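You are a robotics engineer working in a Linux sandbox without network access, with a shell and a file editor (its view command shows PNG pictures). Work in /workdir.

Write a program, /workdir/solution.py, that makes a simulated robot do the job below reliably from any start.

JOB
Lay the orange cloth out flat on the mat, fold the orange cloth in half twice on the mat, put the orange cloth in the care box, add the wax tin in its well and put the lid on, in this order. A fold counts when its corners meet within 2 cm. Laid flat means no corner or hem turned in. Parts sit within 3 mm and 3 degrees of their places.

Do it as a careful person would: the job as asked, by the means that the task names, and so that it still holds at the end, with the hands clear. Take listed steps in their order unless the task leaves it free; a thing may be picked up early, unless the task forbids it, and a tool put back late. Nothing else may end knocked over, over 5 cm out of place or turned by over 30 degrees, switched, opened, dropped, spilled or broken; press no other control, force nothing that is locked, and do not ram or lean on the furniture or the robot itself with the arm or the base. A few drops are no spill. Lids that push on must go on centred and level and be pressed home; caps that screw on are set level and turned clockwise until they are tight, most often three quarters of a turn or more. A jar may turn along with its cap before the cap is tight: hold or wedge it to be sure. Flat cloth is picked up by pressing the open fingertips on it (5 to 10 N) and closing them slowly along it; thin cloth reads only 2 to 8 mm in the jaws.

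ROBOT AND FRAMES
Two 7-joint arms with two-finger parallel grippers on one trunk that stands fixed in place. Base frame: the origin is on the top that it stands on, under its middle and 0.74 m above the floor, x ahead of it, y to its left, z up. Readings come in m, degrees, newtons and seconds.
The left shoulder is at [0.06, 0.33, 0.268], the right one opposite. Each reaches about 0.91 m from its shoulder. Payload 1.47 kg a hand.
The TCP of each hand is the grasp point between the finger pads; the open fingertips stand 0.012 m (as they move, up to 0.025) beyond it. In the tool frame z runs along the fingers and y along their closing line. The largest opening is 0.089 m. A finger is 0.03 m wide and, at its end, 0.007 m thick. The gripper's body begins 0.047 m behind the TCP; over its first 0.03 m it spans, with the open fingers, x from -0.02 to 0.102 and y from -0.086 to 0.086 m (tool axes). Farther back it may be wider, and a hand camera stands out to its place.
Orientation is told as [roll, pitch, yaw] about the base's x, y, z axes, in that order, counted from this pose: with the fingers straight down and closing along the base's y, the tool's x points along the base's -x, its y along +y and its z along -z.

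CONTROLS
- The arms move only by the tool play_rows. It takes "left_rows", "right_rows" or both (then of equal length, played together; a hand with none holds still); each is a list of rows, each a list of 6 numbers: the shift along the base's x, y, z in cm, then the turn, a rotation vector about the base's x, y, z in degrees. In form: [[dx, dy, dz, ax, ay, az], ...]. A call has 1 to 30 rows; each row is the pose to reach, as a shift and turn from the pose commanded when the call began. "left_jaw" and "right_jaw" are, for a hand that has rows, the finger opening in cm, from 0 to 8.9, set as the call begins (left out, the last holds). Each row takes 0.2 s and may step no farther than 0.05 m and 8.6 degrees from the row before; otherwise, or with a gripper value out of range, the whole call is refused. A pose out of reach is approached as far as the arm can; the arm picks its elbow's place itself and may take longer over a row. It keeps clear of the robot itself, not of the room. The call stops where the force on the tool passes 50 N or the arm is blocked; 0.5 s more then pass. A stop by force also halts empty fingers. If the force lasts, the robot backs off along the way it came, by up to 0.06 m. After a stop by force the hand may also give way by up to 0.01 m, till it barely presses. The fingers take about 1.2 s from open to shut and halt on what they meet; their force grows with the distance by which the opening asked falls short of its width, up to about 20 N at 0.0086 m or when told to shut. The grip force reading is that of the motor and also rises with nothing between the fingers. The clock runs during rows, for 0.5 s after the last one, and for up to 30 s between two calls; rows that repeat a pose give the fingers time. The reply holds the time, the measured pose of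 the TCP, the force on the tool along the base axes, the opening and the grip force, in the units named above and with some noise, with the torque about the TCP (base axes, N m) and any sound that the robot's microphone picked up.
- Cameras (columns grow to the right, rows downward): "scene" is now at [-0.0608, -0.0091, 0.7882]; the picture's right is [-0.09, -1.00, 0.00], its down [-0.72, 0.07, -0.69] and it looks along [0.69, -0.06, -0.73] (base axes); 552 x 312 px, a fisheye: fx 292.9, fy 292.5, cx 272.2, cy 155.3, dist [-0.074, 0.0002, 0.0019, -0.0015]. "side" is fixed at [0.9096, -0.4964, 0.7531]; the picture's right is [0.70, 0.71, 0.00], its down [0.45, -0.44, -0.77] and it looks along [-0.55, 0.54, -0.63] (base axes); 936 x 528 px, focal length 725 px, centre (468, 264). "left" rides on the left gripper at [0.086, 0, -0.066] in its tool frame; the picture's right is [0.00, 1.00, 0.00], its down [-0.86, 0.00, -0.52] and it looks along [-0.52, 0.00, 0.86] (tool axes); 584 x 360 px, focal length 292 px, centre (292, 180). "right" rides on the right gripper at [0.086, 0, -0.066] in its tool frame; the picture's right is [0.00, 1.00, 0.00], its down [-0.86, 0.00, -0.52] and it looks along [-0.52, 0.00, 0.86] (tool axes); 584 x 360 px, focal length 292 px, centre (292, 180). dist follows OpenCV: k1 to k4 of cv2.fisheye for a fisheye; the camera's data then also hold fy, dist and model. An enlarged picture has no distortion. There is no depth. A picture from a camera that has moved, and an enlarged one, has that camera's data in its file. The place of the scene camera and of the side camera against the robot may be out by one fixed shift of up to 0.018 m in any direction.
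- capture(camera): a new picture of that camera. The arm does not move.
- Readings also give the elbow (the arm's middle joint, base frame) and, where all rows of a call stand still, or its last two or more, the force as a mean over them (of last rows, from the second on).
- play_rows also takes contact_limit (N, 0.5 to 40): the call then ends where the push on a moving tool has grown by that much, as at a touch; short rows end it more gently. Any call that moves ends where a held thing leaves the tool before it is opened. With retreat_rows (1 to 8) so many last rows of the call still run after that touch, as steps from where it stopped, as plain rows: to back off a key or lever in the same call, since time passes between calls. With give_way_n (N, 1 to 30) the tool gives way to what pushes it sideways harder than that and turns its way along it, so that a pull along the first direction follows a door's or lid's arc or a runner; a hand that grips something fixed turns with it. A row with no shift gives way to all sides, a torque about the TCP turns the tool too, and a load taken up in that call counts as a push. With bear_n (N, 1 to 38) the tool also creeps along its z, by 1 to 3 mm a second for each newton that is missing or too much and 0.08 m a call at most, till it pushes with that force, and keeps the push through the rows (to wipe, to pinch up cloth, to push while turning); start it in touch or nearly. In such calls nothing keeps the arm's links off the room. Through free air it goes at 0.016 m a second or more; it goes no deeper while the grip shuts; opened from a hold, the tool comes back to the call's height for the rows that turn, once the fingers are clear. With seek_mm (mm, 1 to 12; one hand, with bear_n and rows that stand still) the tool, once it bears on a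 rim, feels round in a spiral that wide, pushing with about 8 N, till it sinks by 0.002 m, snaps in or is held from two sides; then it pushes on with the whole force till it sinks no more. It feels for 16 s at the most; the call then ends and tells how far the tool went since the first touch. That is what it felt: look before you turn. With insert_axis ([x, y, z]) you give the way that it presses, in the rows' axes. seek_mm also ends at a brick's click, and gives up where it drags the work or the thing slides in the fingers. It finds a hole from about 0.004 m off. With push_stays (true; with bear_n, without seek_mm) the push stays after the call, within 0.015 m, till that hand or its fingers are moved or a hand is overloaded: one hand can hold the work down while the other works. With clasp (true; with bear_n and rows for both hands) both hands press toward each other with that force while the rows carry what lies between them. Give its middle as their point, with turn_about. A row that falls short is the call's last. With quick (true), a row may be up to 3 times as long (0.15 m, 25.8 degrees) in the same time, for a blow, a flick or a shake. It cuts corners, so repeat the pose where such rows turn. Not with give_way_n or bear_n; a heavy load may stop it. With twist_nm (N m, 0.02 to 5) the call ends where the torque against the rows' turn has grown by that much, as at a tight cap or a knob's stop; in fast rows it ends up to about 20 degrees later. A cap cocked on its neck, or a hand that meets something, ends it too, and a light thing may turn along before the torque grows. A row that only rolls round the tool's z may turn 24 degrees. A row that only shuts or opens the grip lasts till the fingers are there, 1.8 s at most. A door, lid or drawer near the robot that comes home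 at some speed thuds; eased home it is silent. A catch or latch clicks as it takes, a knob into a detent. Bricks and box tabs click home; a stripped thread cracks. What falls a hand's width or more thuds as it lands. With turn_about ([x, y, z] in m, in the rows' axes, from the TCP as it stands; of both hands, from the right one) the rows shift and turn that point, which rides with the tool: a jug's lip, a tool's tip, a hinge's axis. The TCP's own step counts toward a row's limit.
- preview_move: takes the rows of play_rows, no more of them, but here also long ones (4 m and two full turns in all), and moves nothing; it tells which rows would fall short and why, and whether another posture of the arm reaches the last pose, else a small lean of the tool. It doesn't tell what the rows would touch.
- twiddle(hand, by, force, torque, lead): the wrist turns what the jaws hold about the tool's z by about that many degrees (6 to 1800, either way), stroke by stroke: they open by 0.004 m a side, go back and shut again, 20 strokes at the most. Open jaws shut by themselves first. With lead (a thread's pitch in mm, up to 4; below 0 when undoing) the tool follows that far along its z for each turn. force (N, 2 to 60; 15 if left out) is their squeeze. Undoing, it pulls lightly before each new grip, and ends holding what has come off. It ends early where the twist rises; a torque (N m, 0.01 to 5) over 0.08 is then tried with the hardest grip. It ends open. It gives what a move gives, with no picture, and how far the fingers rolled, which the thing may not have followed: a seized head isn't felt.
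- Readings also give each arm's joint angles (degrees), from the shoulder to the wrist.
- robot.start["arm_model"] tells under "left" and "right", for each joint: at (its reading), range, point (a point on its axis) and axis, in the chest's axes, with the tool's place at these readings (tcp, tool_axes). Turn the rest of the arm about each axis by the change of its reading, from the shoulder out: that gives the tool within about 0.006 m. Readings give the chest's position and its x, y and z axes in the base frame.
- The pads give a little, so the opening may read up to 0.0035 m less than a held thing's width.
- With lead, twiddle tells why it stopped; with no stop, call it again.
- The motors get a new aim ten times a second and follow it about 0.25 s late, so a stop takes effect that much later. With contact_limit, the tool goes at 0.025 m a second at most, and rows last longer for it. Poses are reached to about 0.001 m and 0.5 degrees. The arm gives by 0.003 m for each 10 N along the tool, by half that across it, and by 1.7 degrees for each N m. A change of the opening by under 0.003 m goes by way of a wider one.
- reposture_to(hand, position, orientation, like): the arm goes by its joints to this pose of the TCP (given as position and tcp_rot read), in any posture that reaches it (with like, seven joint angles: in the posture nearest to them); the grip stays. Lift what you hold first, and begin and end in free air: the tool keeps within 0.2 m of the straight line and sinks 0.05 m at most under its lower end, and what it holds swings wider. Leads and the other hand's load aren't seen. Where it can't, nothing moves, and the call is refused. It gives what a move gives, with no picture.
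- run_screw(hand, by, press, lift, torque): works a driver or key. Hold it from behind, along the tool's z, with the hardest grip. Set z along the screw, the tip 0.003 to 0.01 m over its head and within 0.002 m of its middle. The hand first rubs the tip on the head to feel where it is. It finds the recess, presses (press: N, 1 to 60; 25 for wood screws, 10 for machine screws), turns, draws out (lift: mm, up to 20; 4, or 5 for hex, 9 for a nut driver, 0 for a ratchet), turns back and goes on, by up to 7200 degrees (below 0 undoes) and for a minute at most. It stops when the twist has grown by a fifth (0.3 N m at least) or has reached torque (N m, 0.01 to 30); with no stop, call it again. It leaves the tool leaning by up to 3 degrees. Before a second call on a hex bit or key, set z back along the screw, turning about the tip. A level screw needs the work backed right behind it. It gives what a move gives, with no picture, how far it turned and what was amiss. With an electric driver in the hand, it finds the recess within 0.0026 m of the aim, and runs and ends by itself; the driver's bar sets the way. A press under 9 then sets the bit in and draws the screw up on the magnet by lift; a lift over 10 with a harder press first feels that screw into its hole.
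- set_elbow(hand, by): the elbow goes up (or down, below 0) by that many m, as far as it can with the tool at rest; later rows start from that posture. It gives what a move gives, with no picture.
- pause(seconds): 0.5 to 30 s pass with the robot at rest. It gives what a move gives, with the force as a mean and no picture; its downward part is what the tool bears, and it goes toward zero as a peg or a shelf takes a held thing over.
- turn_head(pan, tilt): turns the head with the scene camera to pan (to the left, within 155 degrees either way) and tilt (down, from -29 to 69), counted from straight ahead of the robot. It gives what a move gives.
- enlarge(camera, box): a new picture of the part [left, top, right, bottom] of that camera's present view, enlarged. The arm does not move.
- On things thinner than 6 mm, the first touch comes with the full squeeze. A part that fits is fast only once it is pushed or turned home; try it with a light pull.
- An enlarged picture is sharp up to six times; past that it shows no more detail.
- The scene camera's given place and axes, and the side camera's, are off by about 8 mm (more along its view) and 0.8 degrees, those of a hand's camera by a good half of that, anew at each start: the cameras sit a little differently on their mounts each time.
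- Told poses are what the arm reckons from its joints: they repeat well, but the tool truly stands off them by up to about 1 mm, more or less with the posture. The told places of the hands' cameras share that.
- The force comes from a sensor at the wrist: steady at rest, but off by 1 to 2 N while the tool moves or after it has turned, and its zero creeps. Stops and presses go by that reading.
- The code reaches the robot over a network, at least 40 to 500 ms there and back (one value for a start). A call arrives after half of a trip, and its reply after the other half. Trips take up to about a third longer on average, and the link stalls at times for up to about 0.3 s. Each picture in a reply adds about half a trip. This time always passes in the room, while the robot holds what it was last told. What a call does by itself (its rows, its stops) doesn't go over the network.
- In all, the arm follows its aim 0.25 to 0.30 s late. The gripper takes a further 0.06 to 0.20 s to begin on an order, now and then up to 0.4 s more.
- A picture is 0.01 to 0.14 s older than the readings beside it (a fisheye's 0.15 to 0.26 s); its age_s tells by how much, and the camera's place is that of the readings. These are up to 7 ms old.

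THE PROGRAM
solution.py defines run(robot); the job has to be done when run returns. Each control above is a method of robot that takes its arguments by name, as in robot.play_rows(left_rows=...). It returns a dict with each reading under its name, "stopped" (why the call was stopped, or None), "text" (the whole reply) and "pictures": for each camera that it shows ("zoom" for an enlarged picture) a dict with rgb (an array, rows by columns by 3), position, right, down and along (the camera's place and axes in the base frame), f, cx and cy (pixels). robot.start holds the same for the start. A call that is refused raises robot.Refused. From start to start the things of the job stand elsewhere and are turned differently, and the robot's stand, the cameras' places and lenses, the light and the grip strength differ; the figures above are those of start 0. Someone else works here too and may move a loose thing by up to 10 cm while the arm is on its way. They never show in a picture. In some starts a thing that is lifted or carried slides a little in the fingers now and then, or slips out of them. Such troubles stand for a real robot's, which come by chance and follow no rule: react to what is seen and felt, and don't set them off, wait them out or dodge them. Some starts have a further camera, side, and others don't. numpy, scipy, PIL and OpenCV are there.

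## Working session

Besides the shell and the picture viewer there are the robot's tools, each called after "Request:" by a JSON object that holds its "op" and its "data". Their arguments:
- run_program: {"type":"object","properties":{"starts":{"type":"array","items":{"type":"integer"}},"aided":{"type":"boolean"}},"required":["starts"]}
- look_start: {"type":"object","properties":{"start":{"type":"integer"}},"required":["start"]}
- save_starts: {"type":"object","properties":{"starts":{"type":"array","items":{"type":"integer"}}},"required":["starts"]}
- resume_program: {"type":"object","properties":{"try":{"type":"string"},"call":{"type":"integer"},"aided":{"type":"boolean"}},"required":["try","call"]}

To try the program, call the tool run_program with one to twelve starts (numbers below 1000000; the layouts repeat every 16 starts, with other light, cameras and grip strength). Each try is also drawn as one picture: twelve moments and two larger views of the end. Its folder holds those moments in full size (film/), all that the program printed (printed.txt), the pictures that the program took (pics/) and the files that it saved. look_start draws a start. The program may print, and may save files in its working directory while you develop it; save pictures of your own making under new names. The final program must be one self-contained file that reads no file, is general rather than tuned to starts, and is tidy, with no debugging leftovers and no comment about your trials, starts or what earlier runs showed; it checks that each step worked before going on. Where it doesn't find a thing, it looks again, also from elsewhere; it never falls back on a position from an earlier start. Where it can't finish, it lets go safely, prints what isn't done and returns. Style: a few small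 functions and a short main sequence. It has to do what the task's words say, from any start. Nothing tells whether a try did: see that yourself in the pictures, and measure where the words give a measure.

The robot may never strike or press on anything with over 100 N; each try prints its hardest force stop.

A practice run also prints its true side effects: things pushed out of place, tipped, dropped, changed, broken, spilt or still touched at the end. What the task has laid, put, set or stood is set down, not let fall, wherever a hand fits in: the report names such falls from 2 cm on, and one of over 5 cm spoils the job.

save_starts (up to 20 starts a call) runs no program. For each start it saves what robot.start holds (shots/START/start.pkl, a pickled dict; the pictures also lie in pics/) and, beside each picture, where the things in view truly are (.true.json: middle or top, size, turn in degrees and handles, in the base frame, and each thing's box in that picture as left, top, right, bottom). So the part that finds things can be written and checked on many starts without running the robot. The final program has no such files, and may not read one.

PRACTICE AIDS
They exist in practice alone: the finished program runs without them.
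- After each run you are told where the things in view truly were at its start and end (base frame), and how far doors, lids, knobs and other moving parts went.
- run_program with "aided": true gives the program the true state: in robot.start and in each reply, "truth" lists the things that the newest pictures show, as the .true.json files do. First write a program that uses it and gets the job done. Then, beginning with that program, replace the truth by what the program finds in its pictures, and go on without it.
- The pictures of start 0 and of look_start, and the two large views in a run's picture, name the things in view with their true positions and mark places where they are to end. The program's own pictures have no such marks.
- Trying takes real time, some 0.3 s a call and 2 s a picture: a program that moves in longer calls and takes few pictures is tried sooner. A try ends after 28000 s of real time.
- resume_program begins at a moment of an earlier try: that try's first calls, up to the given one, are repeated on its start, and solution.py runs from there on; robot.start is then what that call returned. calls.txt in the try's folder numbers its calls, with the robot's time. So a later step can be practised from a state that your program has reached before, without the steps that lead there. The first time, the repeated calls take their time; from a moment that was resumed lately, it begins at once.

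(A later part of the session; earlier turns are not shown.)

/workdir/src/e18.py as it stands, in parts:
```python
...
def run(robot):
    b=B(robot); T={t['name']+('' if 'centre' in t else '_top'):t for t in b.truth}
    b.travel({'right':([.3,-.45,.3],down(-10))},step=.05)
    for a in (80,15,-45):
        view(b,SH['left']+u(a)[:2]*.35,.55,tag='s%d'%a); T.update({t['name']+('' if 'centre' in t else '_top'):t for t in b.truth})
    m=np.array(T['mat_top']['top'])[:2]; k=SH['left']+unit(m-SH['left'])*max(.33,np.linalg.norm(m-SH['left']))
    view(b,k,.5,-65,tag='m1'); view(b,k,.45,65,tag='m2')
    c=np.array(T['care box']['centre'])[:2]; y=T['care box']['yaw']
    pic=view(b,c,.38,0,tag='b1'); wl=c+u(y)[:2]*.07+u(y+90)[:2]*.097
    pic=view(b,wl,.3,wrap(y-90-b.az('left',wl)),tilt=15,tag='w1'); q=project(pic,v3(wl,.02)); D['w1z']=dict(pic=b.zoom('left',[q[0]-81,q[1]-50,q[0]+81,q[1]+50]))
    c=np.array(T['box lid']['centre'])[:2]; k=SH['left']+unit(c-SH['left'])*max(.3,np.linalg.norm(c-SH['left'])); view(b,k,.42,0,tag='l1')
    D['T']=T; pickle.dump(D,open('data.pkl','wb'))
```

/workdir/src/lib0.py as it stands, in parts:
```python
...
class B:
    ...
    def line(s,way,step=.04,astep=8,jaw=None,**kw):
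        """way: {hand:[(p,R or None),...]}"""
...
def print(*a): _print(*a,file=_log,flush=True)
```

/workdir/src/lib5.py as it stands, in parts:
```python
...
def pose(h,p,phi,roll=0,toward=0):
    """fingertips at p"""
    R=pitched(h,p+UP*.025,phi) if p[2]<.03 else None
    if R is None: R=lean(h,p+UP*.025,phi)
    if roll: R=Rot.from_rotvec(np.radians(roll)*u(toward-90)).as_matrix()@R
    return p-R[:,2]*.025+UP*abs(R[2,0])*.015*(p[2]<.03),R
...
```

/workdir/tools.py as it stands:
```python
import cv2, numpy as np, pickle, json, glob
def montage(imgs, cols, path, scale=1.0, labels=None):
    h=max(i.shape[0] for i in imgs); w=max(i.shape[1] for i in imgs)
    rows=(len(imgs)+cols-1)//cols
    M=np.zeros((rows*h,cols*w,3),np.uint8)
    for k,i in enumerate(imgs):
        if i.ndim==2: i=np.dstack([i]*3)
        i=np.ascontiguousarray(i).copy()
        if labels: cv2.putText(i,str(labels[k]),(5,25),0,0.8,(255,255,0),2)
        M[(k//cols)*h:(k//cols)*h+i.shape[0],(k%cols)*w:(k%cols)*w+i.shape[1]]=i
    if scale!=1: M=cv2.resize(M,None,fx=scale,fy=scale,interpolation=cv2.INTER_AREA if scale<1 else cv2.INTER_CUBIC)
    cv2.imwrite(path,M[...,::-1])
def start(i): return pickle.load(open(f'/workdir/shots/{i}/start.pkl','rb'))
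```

View /workdir/tmp/m.png

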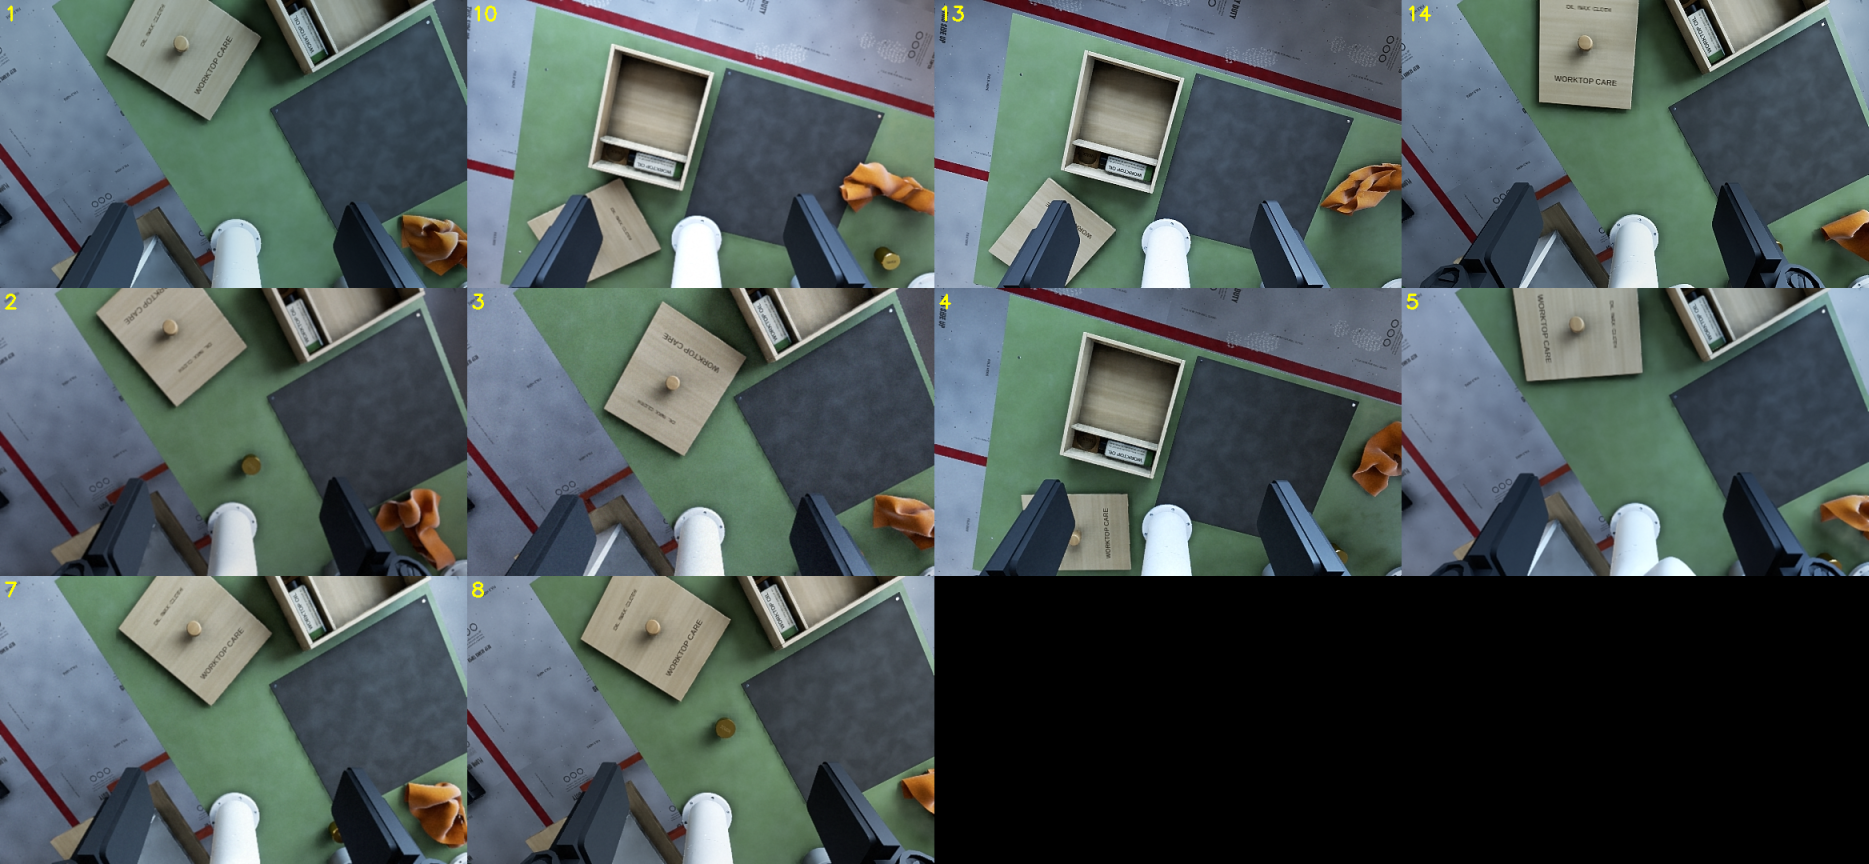

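```bash
cd /workdir; cat > tmp/col.py <<'E'
import pickle,glob,cv2,numpy as np
np.set_printoptions(precision=2,suppress=True,linewidth=200)
def u(a): a=np.radians(a); return np.array([np.cos(a),np.sin(a),0.])
def project(pic,P):
    d=np.asarray(P,float)-pic['position']; z=d@pic['along']
    return np.stack([pic['f']*(d@pic['right'])/z+pic['cx'],pic['f']*(d@pic['down'])/z+pic['cy']],-1)
def samp(pic,P):
    q=project(pic,P).astype(int); ok=(q[:,0]>0)&(q[:,0]<584)&(q[:,1]>0)&(q[:,1]<225); q=q[ok]
    if len(q)<3: return None
    c=cv2.GaussianBlur(pic['rgb'].astype(np.float32),(0,0),1)[q[:,1],q[:,0]]+2
    m=np.median(c,0); return np.array([m[1],np.log(m[0]/m[1]),np.log(m[2]/m[1])])
g=np.array([[a,b,0] for a in np.linspace(-1,1,7) for b in np.linspace(-1,1,7)])
for f in sorted(glob.glob('runs/023_start*/data.pkl')):
    D=pickle.load(open(f,'rb')); T=D['T']; M=np.array(T['mat_top']['top']); y=T['mat_top']['yaw']
    for tag in ('s15','s-45','l1'):
        pic=D[tag]['pic']; c=pic['rgb'].reshape(-1,3).astype(float)+2; lr=np.log(c[:,0]/c[:,1]); lb=np.log(c[:,2]/c[:,1]); k=(lr<-.12)&(lb<-.12); m=np.median(c[k],0)
        print(f[14:-9],tag,'table',np.array([m[1],np.log(m[0]/m[1]),np.log(m[2]/m[1])]),'mat',samp(pic,M+g*.12),'lid',samp(pic,np.array(T['box lid']['centre'])+g*.07),'tin',samp(pic,np.array(T['wax tin']['centre'])+[0,0,.016]+g*.008) if 'wax tin' in T else None)
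E
python3 tmp/col.py
```

```text
1 s15 table [126.    -0.37  -0.21] mat [69.29 -0.22  0.16] lid [156.5   -0.06  -0.07] tin None
1 s-45 table [112.    -0.36  -0.22] mat [75.05 -0.23  0.16] lid [169.77  -0.06  -0.06] tin [38.36  0.18 -1.25]
1 l1 table [135.    -0.37  -0.21] mat None lid [161.73  -0.06  -0.06] tin None
10 s15 table [139.    -0.28  -0.23] mat [75.83 -0.12  0.15] lid None tin None
10 s-45 table [104.    -0.25  -0.25] mat [71.04 -0.12  0.14] lid None tin [78.24  0.18 -0.8 ]
10 l1 table [120.    -0.28  -0.22] mat None lid [158.4    0.03  -0.09] tin None
13 s15 table [134.    -0.31  -0.22] mat [73.13 -0.17  0.16] lid None tin None
13 s-45 table [109.    -0.31  -0.23] mat [77.04 -0.16  0.15] lid None tin [60.15  0.16 -0.97]
13 l1 table [141.    -0.32  -0.21] mat None lid [187.83  -0.01  -0.06] tin None
14 s15 table [122.    -0.33  -0.25] mat [76.03 -0.16  0.12] lid [159.88  -0.01  -0.11] tin None
14 s-45 table [112.    -0.31  -0.24] mat [76.71 -0.16  0.12] lid [163.1    0.    -0.12] tin [50.58  0.18 -1.08]
14 l1 table [124.    -0.32  -0.25] mat None lid [165.41  -0.    -0.1 ] tin None
2 s15 table [110.    -0.26  -0.23] mat [62.77 -0.1   0.13] lid [158.55   0.04  -0.1 ] tin [79.07  0.17 -0.73]
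2 s-45 table [84.   -0.23 -0.27] mat [60.36 -0.11  0.13] lid [163.24   0.03  -0.1 ] tin None
2 l1 table [118.    -0.27  -0.24] mat None lid [159.01   0.03  -0.09] tin None
3 s15 table [125.    -0.29  -0.22] mat [68.82 -0.13  0.14] lid [160.08   0.04  -0.1 ] tin None
3 s-45 table [97.   -0.27 -0.23] mat [61.9  -0.13  0.15] lid [133.42   0.04  -0.11] tin [56.89  0.24 -0.96]
3 l1 table [118.    -0.28  -0.23] mat [67.11 -0.14  0.15] lid [149.47   0.04  -0.09] tin None
4 s15 table [115.    -0.29  -0.21] mat [52.92 -0.16  0.15] lid None tin None
4 s-45 table [87.   -0.28 -0.26] mat [53.62 -0.16  0.13] lid None tin [53.51  0.2  -1.06]
4 l1 table [127.    -0.32  -0.21] mat None lid [157.51  -0.01  -0.1 ] tin None
5 s15 table [116.    -0.32  -0.21] mat [66.81 -0.2   0.18] lid [154.26  -0.01  -0.07] tin None
5 s-45 table [112.    -0.31  -0.21] mat [71.47 -0.19  0.18] lid [168.89  -0.01  -0.07] tin [74.74  0.22 -0.9 ]
5 l1 table [130.    -0.31  -0.2 ] mat None lid [169.89  -0.01  -0.07] tin None
7 s15 table [131.    -0.29  -0.24] mat [80.83 -0.15  0.12] lid [169.05   0.01  -0.11] tin None
7 s-45 table [112.    -0.28  -0.24] mat [74.49 -0.15  0.12] lid [159.88   0.02  -0.11] tin [53.36  0.19 -0.97]
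7 l1 table [139.    -0.29  -0.24] mat [87.9  -0.15  0.13] lid [175.18   0.02  -0.1 ] tin None
8 s15 table [118.    -0.26  -0.28] mat [73.15 -0.11  0.08] lid [159.49   0.05  -0.14] tin [70.57  0.2  -0.96]
8 s-45 table [119.    -0.26  -0.28] mat [75.67 -0.1   0.08] lid [177.74   0.04  -0.14] tin None
8 l1 table [117.    -0.26  -0.27] mat None lid [158.24   0.05  -0.13] tin None
```

```bash
mkdir -p /workdir/fin; cd /workdir; cat > fin/a_head.py <<'E'
"""Lay the cloth flat, fold it twice, pack it and the wax tin into the care box, put the lid on."""
import cv2
import numpy as np
from scipy.optimize import least_squares
from scipy.spatial.transform import Rotation

HANDS = ('left', 'right')
SHOULDER = {'left': np.array([.06, .33]), 'right': np.array([.06, -.33])}
SHOULDER_Z = .268
FINGERS_DOWN = np.diag([-1., 1., -1.])
CAMERA_IN_TOOL = np.array([.086, 0., -.066])
UP = np.array([0., 0., 1.])


class Trouble(Exception):
    """A step that could not be done."""


# ---------------------------------------------------------------- geometry

def wrap(degrees):
    return (degrees + 180) % 360 - 180


def way(degrees):
    """Unit vector in the table's plane."""
    return np.array([np.cos(np.radians(degrees)), np.sin(np.radians(degrees))])


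def heading(v):
    return np.degrees(np.arctan2(v[1], v[0]))


def norm(v):
    return np.linalg.norm(v, axis=-1)


def unit(v):
    return v / norm(v)[..., None]


def cross(a, b):
    return a[..., 0] * b[..., 1] - a[..., 1] * b[..., 0]


def at(xy, z):
    """Points of the table's plane, raised to a height."""
    xy = np.asarray(xy, float)[..., :2]
    return np.concatenate([xy, np.broadcast_to(z, xy.shape[:-1])[..., None]], -1)


def turn(rotvec):
    return Rotation.from_rotvec(rotvec).as_matrix()


def leaning(degrees, toward):
    """The turn that swings hanging fingers toward a heading."""
    return turn(np.radians(degrees) * at(way(toward - 90), 0))


def hand_down(facing, lean=0, toward=None):
    """Tool axes with the fingers down and the camera's side facing a heading."""
    upright = turn(np.radians(facing + 180) * UP) @ FINGERS_DOWN
    return leaning(lean, facing if toward is None else toward) @ upright


E
cat > fin/b_vision.py <<'E'
# ---------------------------------------------------------------- pictures

# Colours as log(red/green), log(blue/green) against the table's own colour: middle and spread.
TINTS = {'table': ((0., 0.), (.11, .15)), 'mat': ((.15, .38), (.12, .15)),
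         'wood': ((.35, .08), (.13, .2)), 'brass': ((.47, -.9), (.2, .55))}


def chroma(rgb):
    smooth = cv2.GaussianBlur(rgb.astype(np.float32), (0, 0), .8) + 2
    return np.log(smooth[..., [0, 2]] / smooth[..., [1]])


def sample(image, uv):
    uv = np.asarray(uv, np.float32) - .5
    return cv2.remap(image, uv[..., 0], uv[..., 1], cv2.INTER_LINEAR)


class Camera:
    """What is learnt about a hand camera: the error of its mount and its colour cast."""

    def __init__(self):
        self.mount = np.zeros(6)
        self.greens = []

    def balance(self, rgb):
        tint = chroma(rgb).reshape(-1, 2)
        green = tint[(tint < -.12).all(1)]
        if len(green) > .1 * len(tint) and len(self.greens) < 5:
            self.greens.append(np.median(green, 0))
        return np.median(self.greens, 0) if self.greens else np.array([-.3, -.23])


class View:
    """One picture of a hand camera."""

    def __init__(self, picture, camera):
        self.rgb, self.camera = picture['rgb'], camera
        self.focal, self.middle = picture['f'], np.array([picture['cx'], picture['cy']])
        self.told_place = np.array(picture['position'])
        self.told_axes = np.array([picture[k] for k in ('right', 'down', 'along')])
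        self.tint = chroma(self.rgb) - camera.balance(self.rgb).astype(np.float32)
        rows, columns = np.indices(self.rgb.shape[:2])
        across, down = (columns - self.middle[0]) / self.focal, (rows - self.middle[1]) / self.focal
        self.clear = ((down < .15) | (abs(across) < .33)).astype(np.float32)

    def place(self):
        return self.told_place + self.camera.mount[3:] @ self.told_axes

    def axes(self):
        return turn(self.camera.mount[:3]) @ self.told_axes

    def project(self, points):
        local = (points - self.place()) @ self.axes().T
        return self.middle + self.focal * local[..., :2] / np.maximum(local[..., 2:], 1e-3)

    def like(self, colour):
        """How much each pixel looks like that colour, from 0 to 1."""
        middle, spread = TINTS[colour]
        return np.exp(-(((self.tint - middle) / spread) ** 2).sum(-1) ** 2).astype(np.float32)


class Map:
    """A square grid on a level plane; columns run along x, rows along y."""

    def __init__(self, middle, half, cell, z):
        self.origin, self.cell = np.asarray(middle, float) - half, cell
        self.size = int(2 * half / cell)
        self.points = at(self.xy(np.dstack(np.indices((self.size, self.size))[::-1])), z)

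    def xy(self, pixel):
        return self.origin + np.asarray(pixel) * self.cell

    def pixel(self, xy):
        return (np.asarray(xy)[..., :2] - self.origin) / self.cell

    def draw(self, view, image):
        return sample(image, view.project(self.points))

    def blend(self, views, colour, unseen):
        total, weight = .01 * unseen, .01
        for view in views:
            steep = ((view.place()[2] / norm(self.points - view.place())) ** 8).astype(np.float32)
            seen = self.draw(view, view.clear) * steep
            total, weight = total + seen * self.draw(view, view.like(colour)), weight + seen
        return total / weight


class Thing:
    """A rigid thing with an upright outline, at x, y and a turn in degrees."""

    def __init__(self, name, colour, size, foot, top, pattern, round=False):
        self.name, self.colour, self.foot, self.top = name, colour, foot, top
        self.half, self.pattern, self.round = np.array(size) / 2, pattern, round
        self.pose = np.zeros(3)

    @property
    def xy(self):
        return self.pose[:2].copy()

    @property
    def yaw(self):
        return self.pose[2]

    def axes(self):
        return np.array([way(self.yaw), way(self.yaw + 90)])

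    def point(self, local):
        return self.xy + np.asarray(local) @ self.axes()

    def local(self, xy):
        return (np.asarray(xy)[..., :2] - self.xy) @ self.axes().T

    def outline(self):
        """Points round the outline and their outward directions, in the thing's own axes."""
        if self.round:
            outward = way(np.arange(0, 360, 6)).T
            return outward * self.half, outward
        outward = np.repeat(way(np.arange(0, 360, 90)).T, 20, 0)
        along = np.tile(np.linspace(-.92, .92, 20), 4)[:, None] * outward[:, ::-1]
        return (outward + along) * self.half, outward


def locate(thing, views, middle, half, avoid=()):
    """Sets the thing roughly where its pattern of colours fits best; returns the fit, up to 1."""
    grid = Map(middle, half, .005, thing.top)
    layers = {part[0]: grid.blend(views, part[0], .3) for part in thing.pattern}
    free = np.ones((grid.size, grid.size), bool)
    for other, distance in avoid:
        free &= norm(grid.points[..., :2] - other) > distance
    reach = int((norm(thing.half) + .03) / grid.cell)
    offsets = (np.dstack(np.indices((2 * reach + 1,) * 2)[::-1]) - reach) * grid.cell
    best = -np.inf
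    for yaw in [0] if thing.round else range(0, 360, 3):
        local, score = offsets @ np.array([way(yaw), way(yaw + 90)]).T, 0
        for colour, weight, inside in thing.pattern:
            kernel = inside(local[..., 0], local[..., 1]).astype(np.float32)
            score += weight * cv2.filter2D(layers[colour], -1, kernel / kernel.sum(),
                                           borderType=cv2.BORDER_CONSTANT)
        score[~free] = -np.inf
        if score.max() > best:
            best = score.max()
            thing.pose = np.r_[grid.xy(np.unravel_index(score.argmax(), score.shape)[::-1]), yaw]
    return best


def edges(thing, view, reach):
    """Finds the thing's silhouette within reach pixels of where it is expected."""
    local, outward = thing.outline()
    outward, xy = outward @ thing.axes(), thing.point(local)
    z = np.where(((view.place()[:2] - xy) * outward).sum(1) > 0, thing.foot, thing.top)
    uv = view.project(at(xy, z))
    along = unit(view.project(at(xy + .001 * outward[:, ::-1] * [-1, 1], z)) - uv + 1e-9)
    normal = along[:, ::-1] * [-1, 1]
    steps = np.arange(-reach - 2.5, reach + 2.6, .5)
    lines = uv[:, None] + steps[:, None] * normal[:, None]
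    colour, like = sample(view.rgb.astype(np.float32), lines), sample(view.like(thing.colour), lines)
    change = norm(colour[:, 7:-3] - colour[:, 3:-7])
    score = change * np.clip(like[:, :-10] - like[:, 10:], 0, 1)
    peak = abs(steps[5:-5] - steps[5:-5][score.argmax(1)][:, None]) <= 1.5
    weight = peak * change ** 4 + 1e-9
    found = uv + normal * ((weight * steps[5:-5]).sum(1) / weight.sum(1))[:, None]
    good = (score.max(1) > 8) & (sample(view.clear, lines).min(1) > .9)
    return local[good], z[good], found[good], normal[good]


def refine(things, views, calibrate=False):
    """Fits the things, and on request the camera's mount, to the edges seen; returns the share that fits."""
    camera = views[0].camera
    for reach in (12, 6, 3, 2):
        hits = [(thing, view, *edges(thing, view, reach)) for thing in things for view in views]
        start = np.concatenate([thing.pose for thing in things] + [camera.mount] * calibrate)
        scale = np.r_[[.01, .01, 3.] * len(things), [.008] * 6 * calibrate]

        def misses(step):
            values = start + step * scale
            for k, thing in enumerate(things):
                thing.pose = values[3 * k:3 * k + 3]
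            if calibrate:
                camera.mount = values[-6:]
            return np.concatenate([((view.project(at(thing.point(local), z)) - found) * normal).sum(1)
                                   for thing, view, local, z, found, normal in hits] + [.3 * step])

        fit = least_squares(misses, np.zeros(len(start)), loss='cauchy', f_scale=reach / 5)
        left = misses(fit.x)[:-len(start)]
    return (abs(left) < 1).sum() / sum(len(thing.outline()[0]) for thing in things)


def within(x, y, half_x, half_y):
    return (abs(x) < half_x) & (abs(y) < half_y)


def band(half_x, half_y, width):
    return lambda x, y: within(x, y, half_x + width, half_y + width) & ~within(x, y, half_x, half_y)


def make_things():
    mat = Thing('mat', 'mat', (.39, .39), 0, .003, [
        ('mat', 1, lambda x, y: within(x, y, .19, .19)),
        ('table', 1, band(.195, .195, .015)), ('table', -1, band(.17, .17, .02))])
    box = Thing('care box', 'wood', (.211, .262), 0, .056, [
        ('wood', .6, band(.095, .121, .01)), ('wood', .6, lambda x, y: within(x, y + .029, .09, .09)),
        ('wood', -.7, lambda x, y: within(x + .015, y - .095, .07, .02)), ('wood', -.4, band(.11, .135, .02))])
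    lid = Thing('lid', 'wood', (.211, .262), .005, .013, [
        ('wood', 1, lambda x, y: within(x, y, .105, .131)), ('wood', -.6, band(.107, .133, .015))])
    tin = Thing('wax tin', 'brass', (.046, .046), 0, .032, [
        ('brass', 1, lambda x, y: np.hypot(x, y) < .021),
        ('brass', -1, lambda x, y: abs(np.hypot(x, y) - .04) < .008)], round=True)
    return mat, box, lid, tin


E
cat > tmp/t1.py <<'E'
import pickle,glob,time,sys
exec(open('fin/a_head.py').read()+open('fin/b_vision.py').read())
np.set_printoptions(precision=1,suppress=True,linewidth=200)
def err(t,c,y,mod): return np.r_[(t.xy-c[:2])*1000,(t.yaw-y+mod/2)%mod-mod/2]
CAL={}
for f in sorted(glob.glob('runs/023_start*/data.pkl')):
    D=pickle.load(open(f,'rb')); T=D['T']; cam=Camera(); t0=time.time()
    V={k:View(D[k]['pic'],cam) for k in D if k!='T'}
    S=[V[k] for k in ('s80','s15','s-45')]
    mat,box,lid,tin=make_things(); mid=[.35,.2]
    s=[locate(mat,S,mid,.65),locate(box,S,mid,.65)]; s.append(locate(lid,S,mid,.65,[(box.xy,.2)])); s.append(locate(tin,S,mid,.65,[(box.xy,.15)]))
    def show(tag): print(tag,'mat',err(mat,np.array(T['mat_top']['top']),T['mat_top']['yaw'],90),'box',err(box,np.array(T['care box']['centre']),T['care box']['yaw'],360),'lid',err(lid,np.array(T['box lid']['centre']),T['box lid']['yaw'],180),'tin',err(tin,np.array(T['wax tin']['centre']),0,360)[:2])
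    print(f[14:-9],np.array(s)*100,round(time.time()-t0,1)); show('  coarse')
    q=refine([mat],S+[V['m1'],V['m2']],True); print('  ',q,cam.mount*1000)
    q=[refine([box],[V['b1']]),refine([lid],[V['l1']]),refine([tin],S+[V['m1'],V['m2']])]; show('  fine  '); print('  ',np.array(q)*100,round(time.time()-t0,1))
    CAL[f]=(cam.mount,box.pose,lid.pose)
pickle.dump(CAL,open('tmp/cal.pkl','wb'))
E
python3 tmp/t1.py
```

```text
1 [164.2  75.7  59.6  83. ] 3.7
  coarse mat [ 2. -4.  0.] box [-230.  279.   33.] lid [ 170. -256.  -24.] tin [-2. -7.]
   2.75 [ 4.6  3.4 -7.6 -1.5 -2.9  6.3]
  fine   mat [ 0.4 -0.7 -0. ] box [-230.  279.   33.] lid [ 158.1 -269.   -26.9] tin [-1.2 -0.9]
   [  0.   31.2 210. ] 4.0
10 [155.3  86.6  63.2  76. ] 4.3
  coarse mat [ 5. 10.  0.] box [-304.  120. -138.] lid [347. -69. -41.] tin [11.  7.]
   2.975 [  6.  -15.1   0.2   2.2  -0.7   0. ]
  fine   mat [ 0.5 -0.4  0. ] box [-293.1  110.3 -136.8] lid [333.9 -68.9 -41.4] tin [ 0.1 -1.4]
   [  0.    6.2 148.3] 4.7
13 [173.4  86.2  65.2  86.5] 4.8
  coarse mat [-5.  5.  0.] box [-324.  145. -117.] lid [ 361. -119.  -64.] tin [-0.  9.]
   3.35 [-1.9 -5.3 -0.4  0.9 -3.6 -7.2]
  fine   mat [-2.2  0.6 -0.1] box [-304.4  135.4 -116. ] lid [ 351.6 -137.5  -64.8] tin [-2.8  0.6]
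   [  7.5  27.5 118.3] 5.1
14 [157.6  80.2  56.8  85.4] 3.9
  coarse mat [7. 1. 0.] box [-200.  319.  -36.] lid [ 175. -255.   35.] tin [10.  1.]
   2.85 [ 7.   1.8 -2.1  4.3  2.7 -6.8]
  fine   mat [-0.  -1.3 -0.1] box [-198.4  309.3  -34.6] lid [ 159.9 -263.2   34.9] tin [-0.3 -1. ]
   [  6.2  40.  250. ] 4.1
2 [152.2  70.6  61.   67.1] 3.9
  coarse mat [2. 6. 0.] box [-240.  339.   18.] lid [ 167. -276.   -9.] tin [3. 5.]
   2.85 [  5.   -8.   -4.   -2.2  -1.6 -11.2]
  fine   mat [ 1.  -0.8  0.1] box [-240.  339.   18.] lid [ 156.  -296.4   -8.4] tin [0.1 0.2]
   [  0.  25. 310.] 4.1
3 [168.2  86.8  56.9  83.3] 4.0
  coarse mat [-3.  6.  0.] box [-240.  239.  -63.] lid [ 251. -201.  -25.] tin [3. 5.]
   2.7125 [-0.2 -6.3 -2.2  3.  -2.2  8.6]
  fine   mat [-1.4 -1.1  0. ] box [-235.8  227.5  -62.4] lid [ 253.4 -216.2  -28.1] tin [-2.3 -0.4]
   [ 22.5  31.2 160. ] 4.2
4 [167.4  85.2  69.4  92.8] 4.6
  coarse mat [5. 0. 0.] box [-304.   75. -165.] lid [377. -45. -16.] tin [2. 0.]
   3.25 [ 7.4 -3.6  1.3  0.  -1.1  1.1]
  fine   mat [ 1.4  0.3 -0.1] box [-276.6   84.5  179.9] lid [393.6 -63.5 -14.1] tin [-0.6  0. ]
   [ 15.    8.8 195. ] 4.9
5 [162.3  76.6  56.4  85.4] 4.2
  coarse mat [2. 1. 0.] box [-230.  289.   63.] lid [ 207. -310.  -61.] tin [9. 3.]
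   2.8375 [ 1.9  1.  -4.4  1.4  2.9 -4. ]
  fine   mat [ 0.4 -0.6 -0. ] box [-230.  289.   63.] lid [ 200.8 -334.6  -63.6] tin [-0.  -0.8]
   [ 0.  20.  83.3] 4.5
7 [157.8  78.2  59.7  84.9] 3.7
  coarse mat [ 2. -4.  0.] box [-165.  224. -162.] lid [ 187. -233.  -19.] tin [ 1. -3.]
   2.7625 [ 8.9 -0.6  0.7 -3.9  0.1 -2. ]
  fine   mat [-0.9  0.2  0. ] box [-162.2  222.  -160.5] lid [ 172.5 -239.4  -18.9] tin [-2.4  0.1]
   [ 18.8  40.  250. ] 4.1
8 [155.7  78.   58.8  75.1] 3.8
  coarse mat [-8. -9.  0.] box [-245.  269.   33.] lid [ 176. -282.  -24.] tin [  3. -14.]
   2.7625 [-6.1 15.9 -3.4 -4.8  4.  -2.7]
  fine   mat [-1.1 -0.3  0.1] box [-227.5  276.2   27.5] lid [ 156.7 -287.9  -26.9] tin [-1.8  0.7]
   [ 23.8  37.5 235. ] 4.1
```

```bash
cd /workdir; python3 - <<'E'
s=open('fin/b_vision.py').read()
a=s.index("    best = -np.inf\n"); b=s.index("def edges")
s=s[:a]+'''    best = -1
    for yaw in [0] if thing.round else range(0, 360, 3):
        local, score = offsets @ np.array([way(yaw), way(yaw + 90)]).T, free
        for colour, wanted, inside in thing.pattern:
            kernel = inside(local[..., 0], local[..., 1]).astype(np.float32)
            share = cv2.filter2D(layers[colour], -1, kernel / kernel.sum(), borderType=cv2.BORDER_CONSTANT)
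            score = score * (share if wanted else 1 - share)
        if score.max() > best:
            best = score.max()
            thing.pose = np.r_[grid.xy(np.unravel_index(score.argmax(), score.shape)[::-1]), yaw]
    return max(best, 0) ** (1 / len(thing.pattern))


'''+s[b:]
a=s.index("def within")
s=s[:a]+'''def patch(x0, x1, y0, y1):
    return lambda x, y: (x > x0) & (x < x1) & (y > y0) & (y < y1)


def band(half_x, half_y, width):
    return lambda x, y: abs(np.maximum(abs(x) - half_x, abs(y) - half_y) - width / 2) < width / 2


def make_things():
    mat = Thing('mat', 'mat', (.39, .39), 0, .003, [
        ('mat', True, patch(-.19, .19, -.19, .19)),
        ('table', True, band(.195, .195, .015)), ('table', False, band(.17, .17, .02))])
    box = Thing('care box', 'wood', (.211, .262), 0, .056, [
        ('wood', True, band(.095, .121, .01)), ('wood', True, patch(-.105, .105, .121, .131)),
        ('wood', True, patch(-.09, .09, -.12, .06)), ('wood', False, patch(-.085, .055, .075, .115)),
        ('table', False, patch(-.095, .095, .07, .13)), ('wood', False, band(.11, .135, .02))])
    lid = Thing('lid', 'wood', (.211, .262), .005, .013, [
        ('wood', True, patch(-.085, .085, -.11, .11)), ('wood', True, band(.085, .11, .02)),
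        ('wood', False, band(.107, .133, .015))])
    tin = Thing('wax tin', 'brass', (.046, .046), 0, .032, [
        ('brass', True, lambda x, y: np.hypot(x, y) < .021),
        ('brass', False, lambda x, y: abs(np.hypot(x, y) - .04) < .008)], round=True)
    return mat, box, lid, tin


'''
open('fin/b_vision.py','w').write(s)
E
python3 tmp/t1.py
```

```text
1 [87.2 77.6 91.7 91.1] 5.2
  coarse mat [ 2. -4.  0.] box [-0. -1.  0.] lid [ 0. -1.  0.] tin [-2. -7.]
   2.75 [ 4.6  3.4 -7.6 -1.5 -2.9  6.3]
  fine   mat [ 0.4 -0.7 -0. ] box [ 1.2  0.2 -0. ] lid [-0.2  1.  -0.3] tin [-1.2 -0.9]
   [ 85.  95. 210.] 5.6
10 [84.2 77.6 94.  87.2] 5.6
  coarse mat [ 5. 10.  0.] box [-4. 10.  0.] lid [-8.  6.  1.] tin [11.  7.]
   2.975 [  6.  -15.1   0.2   2.2  -0.7   0. ]
  fine   mat [ 0.5 -0.4  0. ] box [ 0.1 -0.1  0.1] lid [ 1.3  0.1 -0. ] tin [ 0.1 -1.4]
   [ 71.2 100.  148.3] 5.8
13 [89.2 80.9 93.8 93.1] 5.0
  coarse mat [-10.   5.   0.] box [-9.  5.  3.] lid [-4. -4. -1.] tin [-0.  9.]
   3.35 [-1.9 -5.3 -0.4  0.9 -3.6 -7.2]
  fine   mat [-2.2  0.6 -0.1] box [-0.7 -1.4 -0.2] lid [ 1.3 -0.4 -0.1] tin [-2.8  0.6]
   [ 87.5 100.  118.3] 5.2
14 [84.5 72.1 89.3 92.4] 5.1
  coarse mat [7. 1. 0.] box [-20. -11.  -9.] lid [-5.  0.  2.] tin [10.  1.]
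   2.85 [ 7.   1.8 -2.1  4.3  2.7 -6.8]
  fine   mat [-0.  -1.3 -0.1] box [ 0.9 -1.6 -0.1] lid [ 1.  -0.6  0.4] tin [-0.3 -1. ]
   [ 86.2  97.5 250. ] 5.3
2 [82.5 74.9 88.9 82.1] 5.2
  coarse mat [2. 6. 0.] box [-20.  -6.  -6.] lid [-8. -1.  3.] tin [3. 5.]
   2.85 [  5.   -8.   -4.   -2.2  -1.6 -11.2]
  fine   mat [ 1.  -0.8  0.1] box [ 0.9 -0.3  0.1] lid [ 0.6 -0.4  0.4] tin [0.1 0.2]
   [ 70. 100. 310.] 5.5
3 [88.6 76.9 94.5 91.3] 6.0
  coarse mat [-3.  6.  0.] box [-10.  -1.  -3.] lid [-4.  4. -1.] tin [3. 5.]
   2.7125 [-0.2 -6.3 -2.2  3.  -2.2  8.6]
  fine   mat [-1.4 -1.1  0. ] box [-0.6 -1.5  0. ] lid [-1.1 -1.2 -0.3] tin [-2.3 -0.4]
   [ 86.2  96.2 160. ] 6.3
4 [91.2 80.8 93.9 96.4] 5.7
  coarse mat [-0.  0.  0.] box [1. 5. 0.] lid [-3.  5. -1.] tin [2. 0.]
   3.25 [ 7.4 -3.6  1.3  0.  -1.1  1.1]
  fine   mat [ 1.4  0.3 -0.1] box [ 0.7  1.7 -0. ] lid [-0.7  1.1 -0.4] tin [-0.6  0. ]
   [ 71.2 100.  195. ] 6.0
5 [86.3 76.4 92.4 92.5] 5.4
  coarse mat [2. 1. 0.] box [-15. -11.  -6.] lid [-3.  0. -1.] tin [9. 3.]
   2.8375 [ 1.9  1.  -4.4  1.4  2.9 -4. ]
  fine   mat [ 0.4 -0.6 -0. ] box [ 0.8 -1.   0.1] lid [ 0.8 -0.8 -0.2] tin [-0.  -0.8]
   [ 86.2 100.   83.3] 5.7
7 [84.5 75.1 93.1 92.2] 5.2
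  coarse mat [ 2. -4.  0.] box [-15. -16.  -6.] lid [ 2. -3.  2.] tin [ 1. -3.]
   2.7625 [ 8.9 -0.6  0.7 -3.9  0.1 -2. ]
  fine   mat [-0.9  0.2  0. ] box [-0.2 -0.5  0.1] lid [-0.6 -0.2  0.4] tin [-2.4  0.1]
   [ 86.2  96.2 250. ] 5.4
8 [84.  77.1 88.  86.8] 5.4
  coarse mat [-8. -9.  0.] box [-20. -21.  -3.] lid [  1. -17.   0.] tin [  3. -14.]
   2.7625 [-6.1 15.9 -3.4 -4.8  4.  -2.7]
  fine   mat [-1.1 -0.3  0.1] box [-5.9 -6.4  0.2] lid [-0.5 -1.6  0.5] tin [-1.8  0.7]
   [ 62.5  97.5 235. ] 5.7
```

```bash
cd /workdir; cat > tmp/t2.py <<'E'
import pickle,glob,time,sys
exec(open('fin/a_head.py').read()+open('fin/b_vision.py').read())
from tools import montage
np.set_printoptions(precision=1,suppress=True,linewidth=200)
def err(t,c,y,mod): return np.r_[(t.xy-c[:2])*1000,(t.yaw-y+mod/2)%mod-mod/2]
ims=[];lab=[]
for f in sorted(glob.glob('runs/023_start*/data.pkl')):
    D=pickle.load(open(f,'rb')); T=D['T']; cam=Camera(); t0=time.time()
    V={k:View(D[k]['pic'],cam) for k in D if k!='T'}
    mat,box,lid,tin=make_things()
    mat.pose=np.r_[T['mat_top']['top'][:2],T['mat_top']['yaw']]; box.pose=np.r_[T['care box']['centre'][:2],T['care box']['yaw']]; lid.pose=np.r_[T['box lid']['centre'][:2],T['box lid']['yaw']]
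    S=[V[k] for k in V if k!='w1z']
    refine([mat],S,True); refine([mat,box,lid],S,True)
    print(f[14:-9],'mat',err(mat,np.array(T['mat_top']['top']),T['mat_top']['yaw'],90),'box',err(box,np.array(T['care box']['centre']),T['care box']['yaw'],360),'lid',err(lid,np.array(T['box lid']['centre']),T['box lid']['yaw'],180),cam.mount*1000)
    if f[14:-9] in ('1','4'):
        refine([box],[V['w1'],V['b1']])
        for v,z in ((V['w1z'],.056),(V['w1z'],.02),(V['b1'],.02)):
            j,i=np.meshgrid(np.arange(600),np.arange(600)); loc=np.dstack([.01+j/6000,.04+i/6000])
            im=sample(v.rgb,v.project(at(box.point(loc),z))); im=(255*(im/255.)**.6).astype(np.uint8)
            for k in range(0,600,60):
                cv2.line(im,(k,0),(k,12),(255,0,0)); cv2.line(im,(0,k),(12,k),(255,0,0)); cv2.putText(im,'%d'%(10+k/6),(k,45),0,.4,(255,0,0)); cv2.putText(im,'%d'%(40+k/6),(14,k+4),0,.4,(255,0,0))
            ims.append(im); lab.append(str(z)); print('   cam',box.local(v.place())*1000,v.place()[2]*1000)
montage(ims,3,'tmp/m.png',1,lab)
E
python3 tmp/t2.py
```

```text
1 mat [ 0.5 -0.6  0.1] box [1.8 0.7 0.1] lid [-0.3  1.5 -0.1] [ 5.5  0.6 -6.  -3.1 -3.6  6.6]
   cam [69.5 96.4] 293.13340456472054
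   cam [69.5 96.4] 293.13340456472054
   cam [1.6 1. ] 372.55321144377257
10 mat [ 0.6 -0.5  0. ] box [ 1.2  0.2 -0. ] lid [ 1.3  0.5 -0.1] [  6.5 -15.3  -0.3   2.2  -1.5   0.8]
13 mat [-1.4 -0.2 -0.1] box [ 0.1 -0.2 -0.1] lid [ 0.4  1.  -0.1] [-1.2 -8.2 -0.7 -0.8 -5.  -7.7]
14 mat [ 0.3 -1.3 -0. ] box [ 1.7 -1.3 -0.1] lid [1.3 0.  0.5] [ 7.9  0.1 -1.1  3.2  1.8 -6.8]
2 mat [ 1.2 -0.9  0.1] box [ 2.3 -0.1  0.1] lid [0.7 0.3 0.4] [  5.1 -11.2  -5.4  -4.2  -2.3 -10.4]
3 mat [-1.1 -1.1 -0. ] box [ 0.4 -1.  -0. ] lid [-0.8 -0.5 -0.4] [ 1.  -9.  -3.5  1.3 -3.5  8.9]
4 mat [1.4 0.2 0.1] box [0.9 1.3 0.2] lid [-0.8  0.9 -0.1] [ 6.3 -4.9  5.7 -0.6 -0.6  1.6]
   cam [69.4 97.7] 299.0443851753773
   cam [69.4 97.7] 299.0443851753773
   cam [-0.7  0.7] 379.36460892147244
5 mat [ 0.8 -0.6 -0. ] box [ 1.8 -0.2  0.1] lid [ 1.   0.2 -0.1] [ 2.2 -2.4 -4.4 -1.   2.  -3.4]
7 mat [-0.7  0.   0. ] box [0.7 0.1 0.1] lid [-0.5  0.6  0.4] [10.  -3.3  0.2 -5.8 -1.  -1.5]
8 mat [-1.  -0.6  0. ] box [ 0.1 -0.5  0.1] lid [-0.5 -0.9  0.5] [-7.2 13.7 -5.5 -6.4  4.  -2.5]
```

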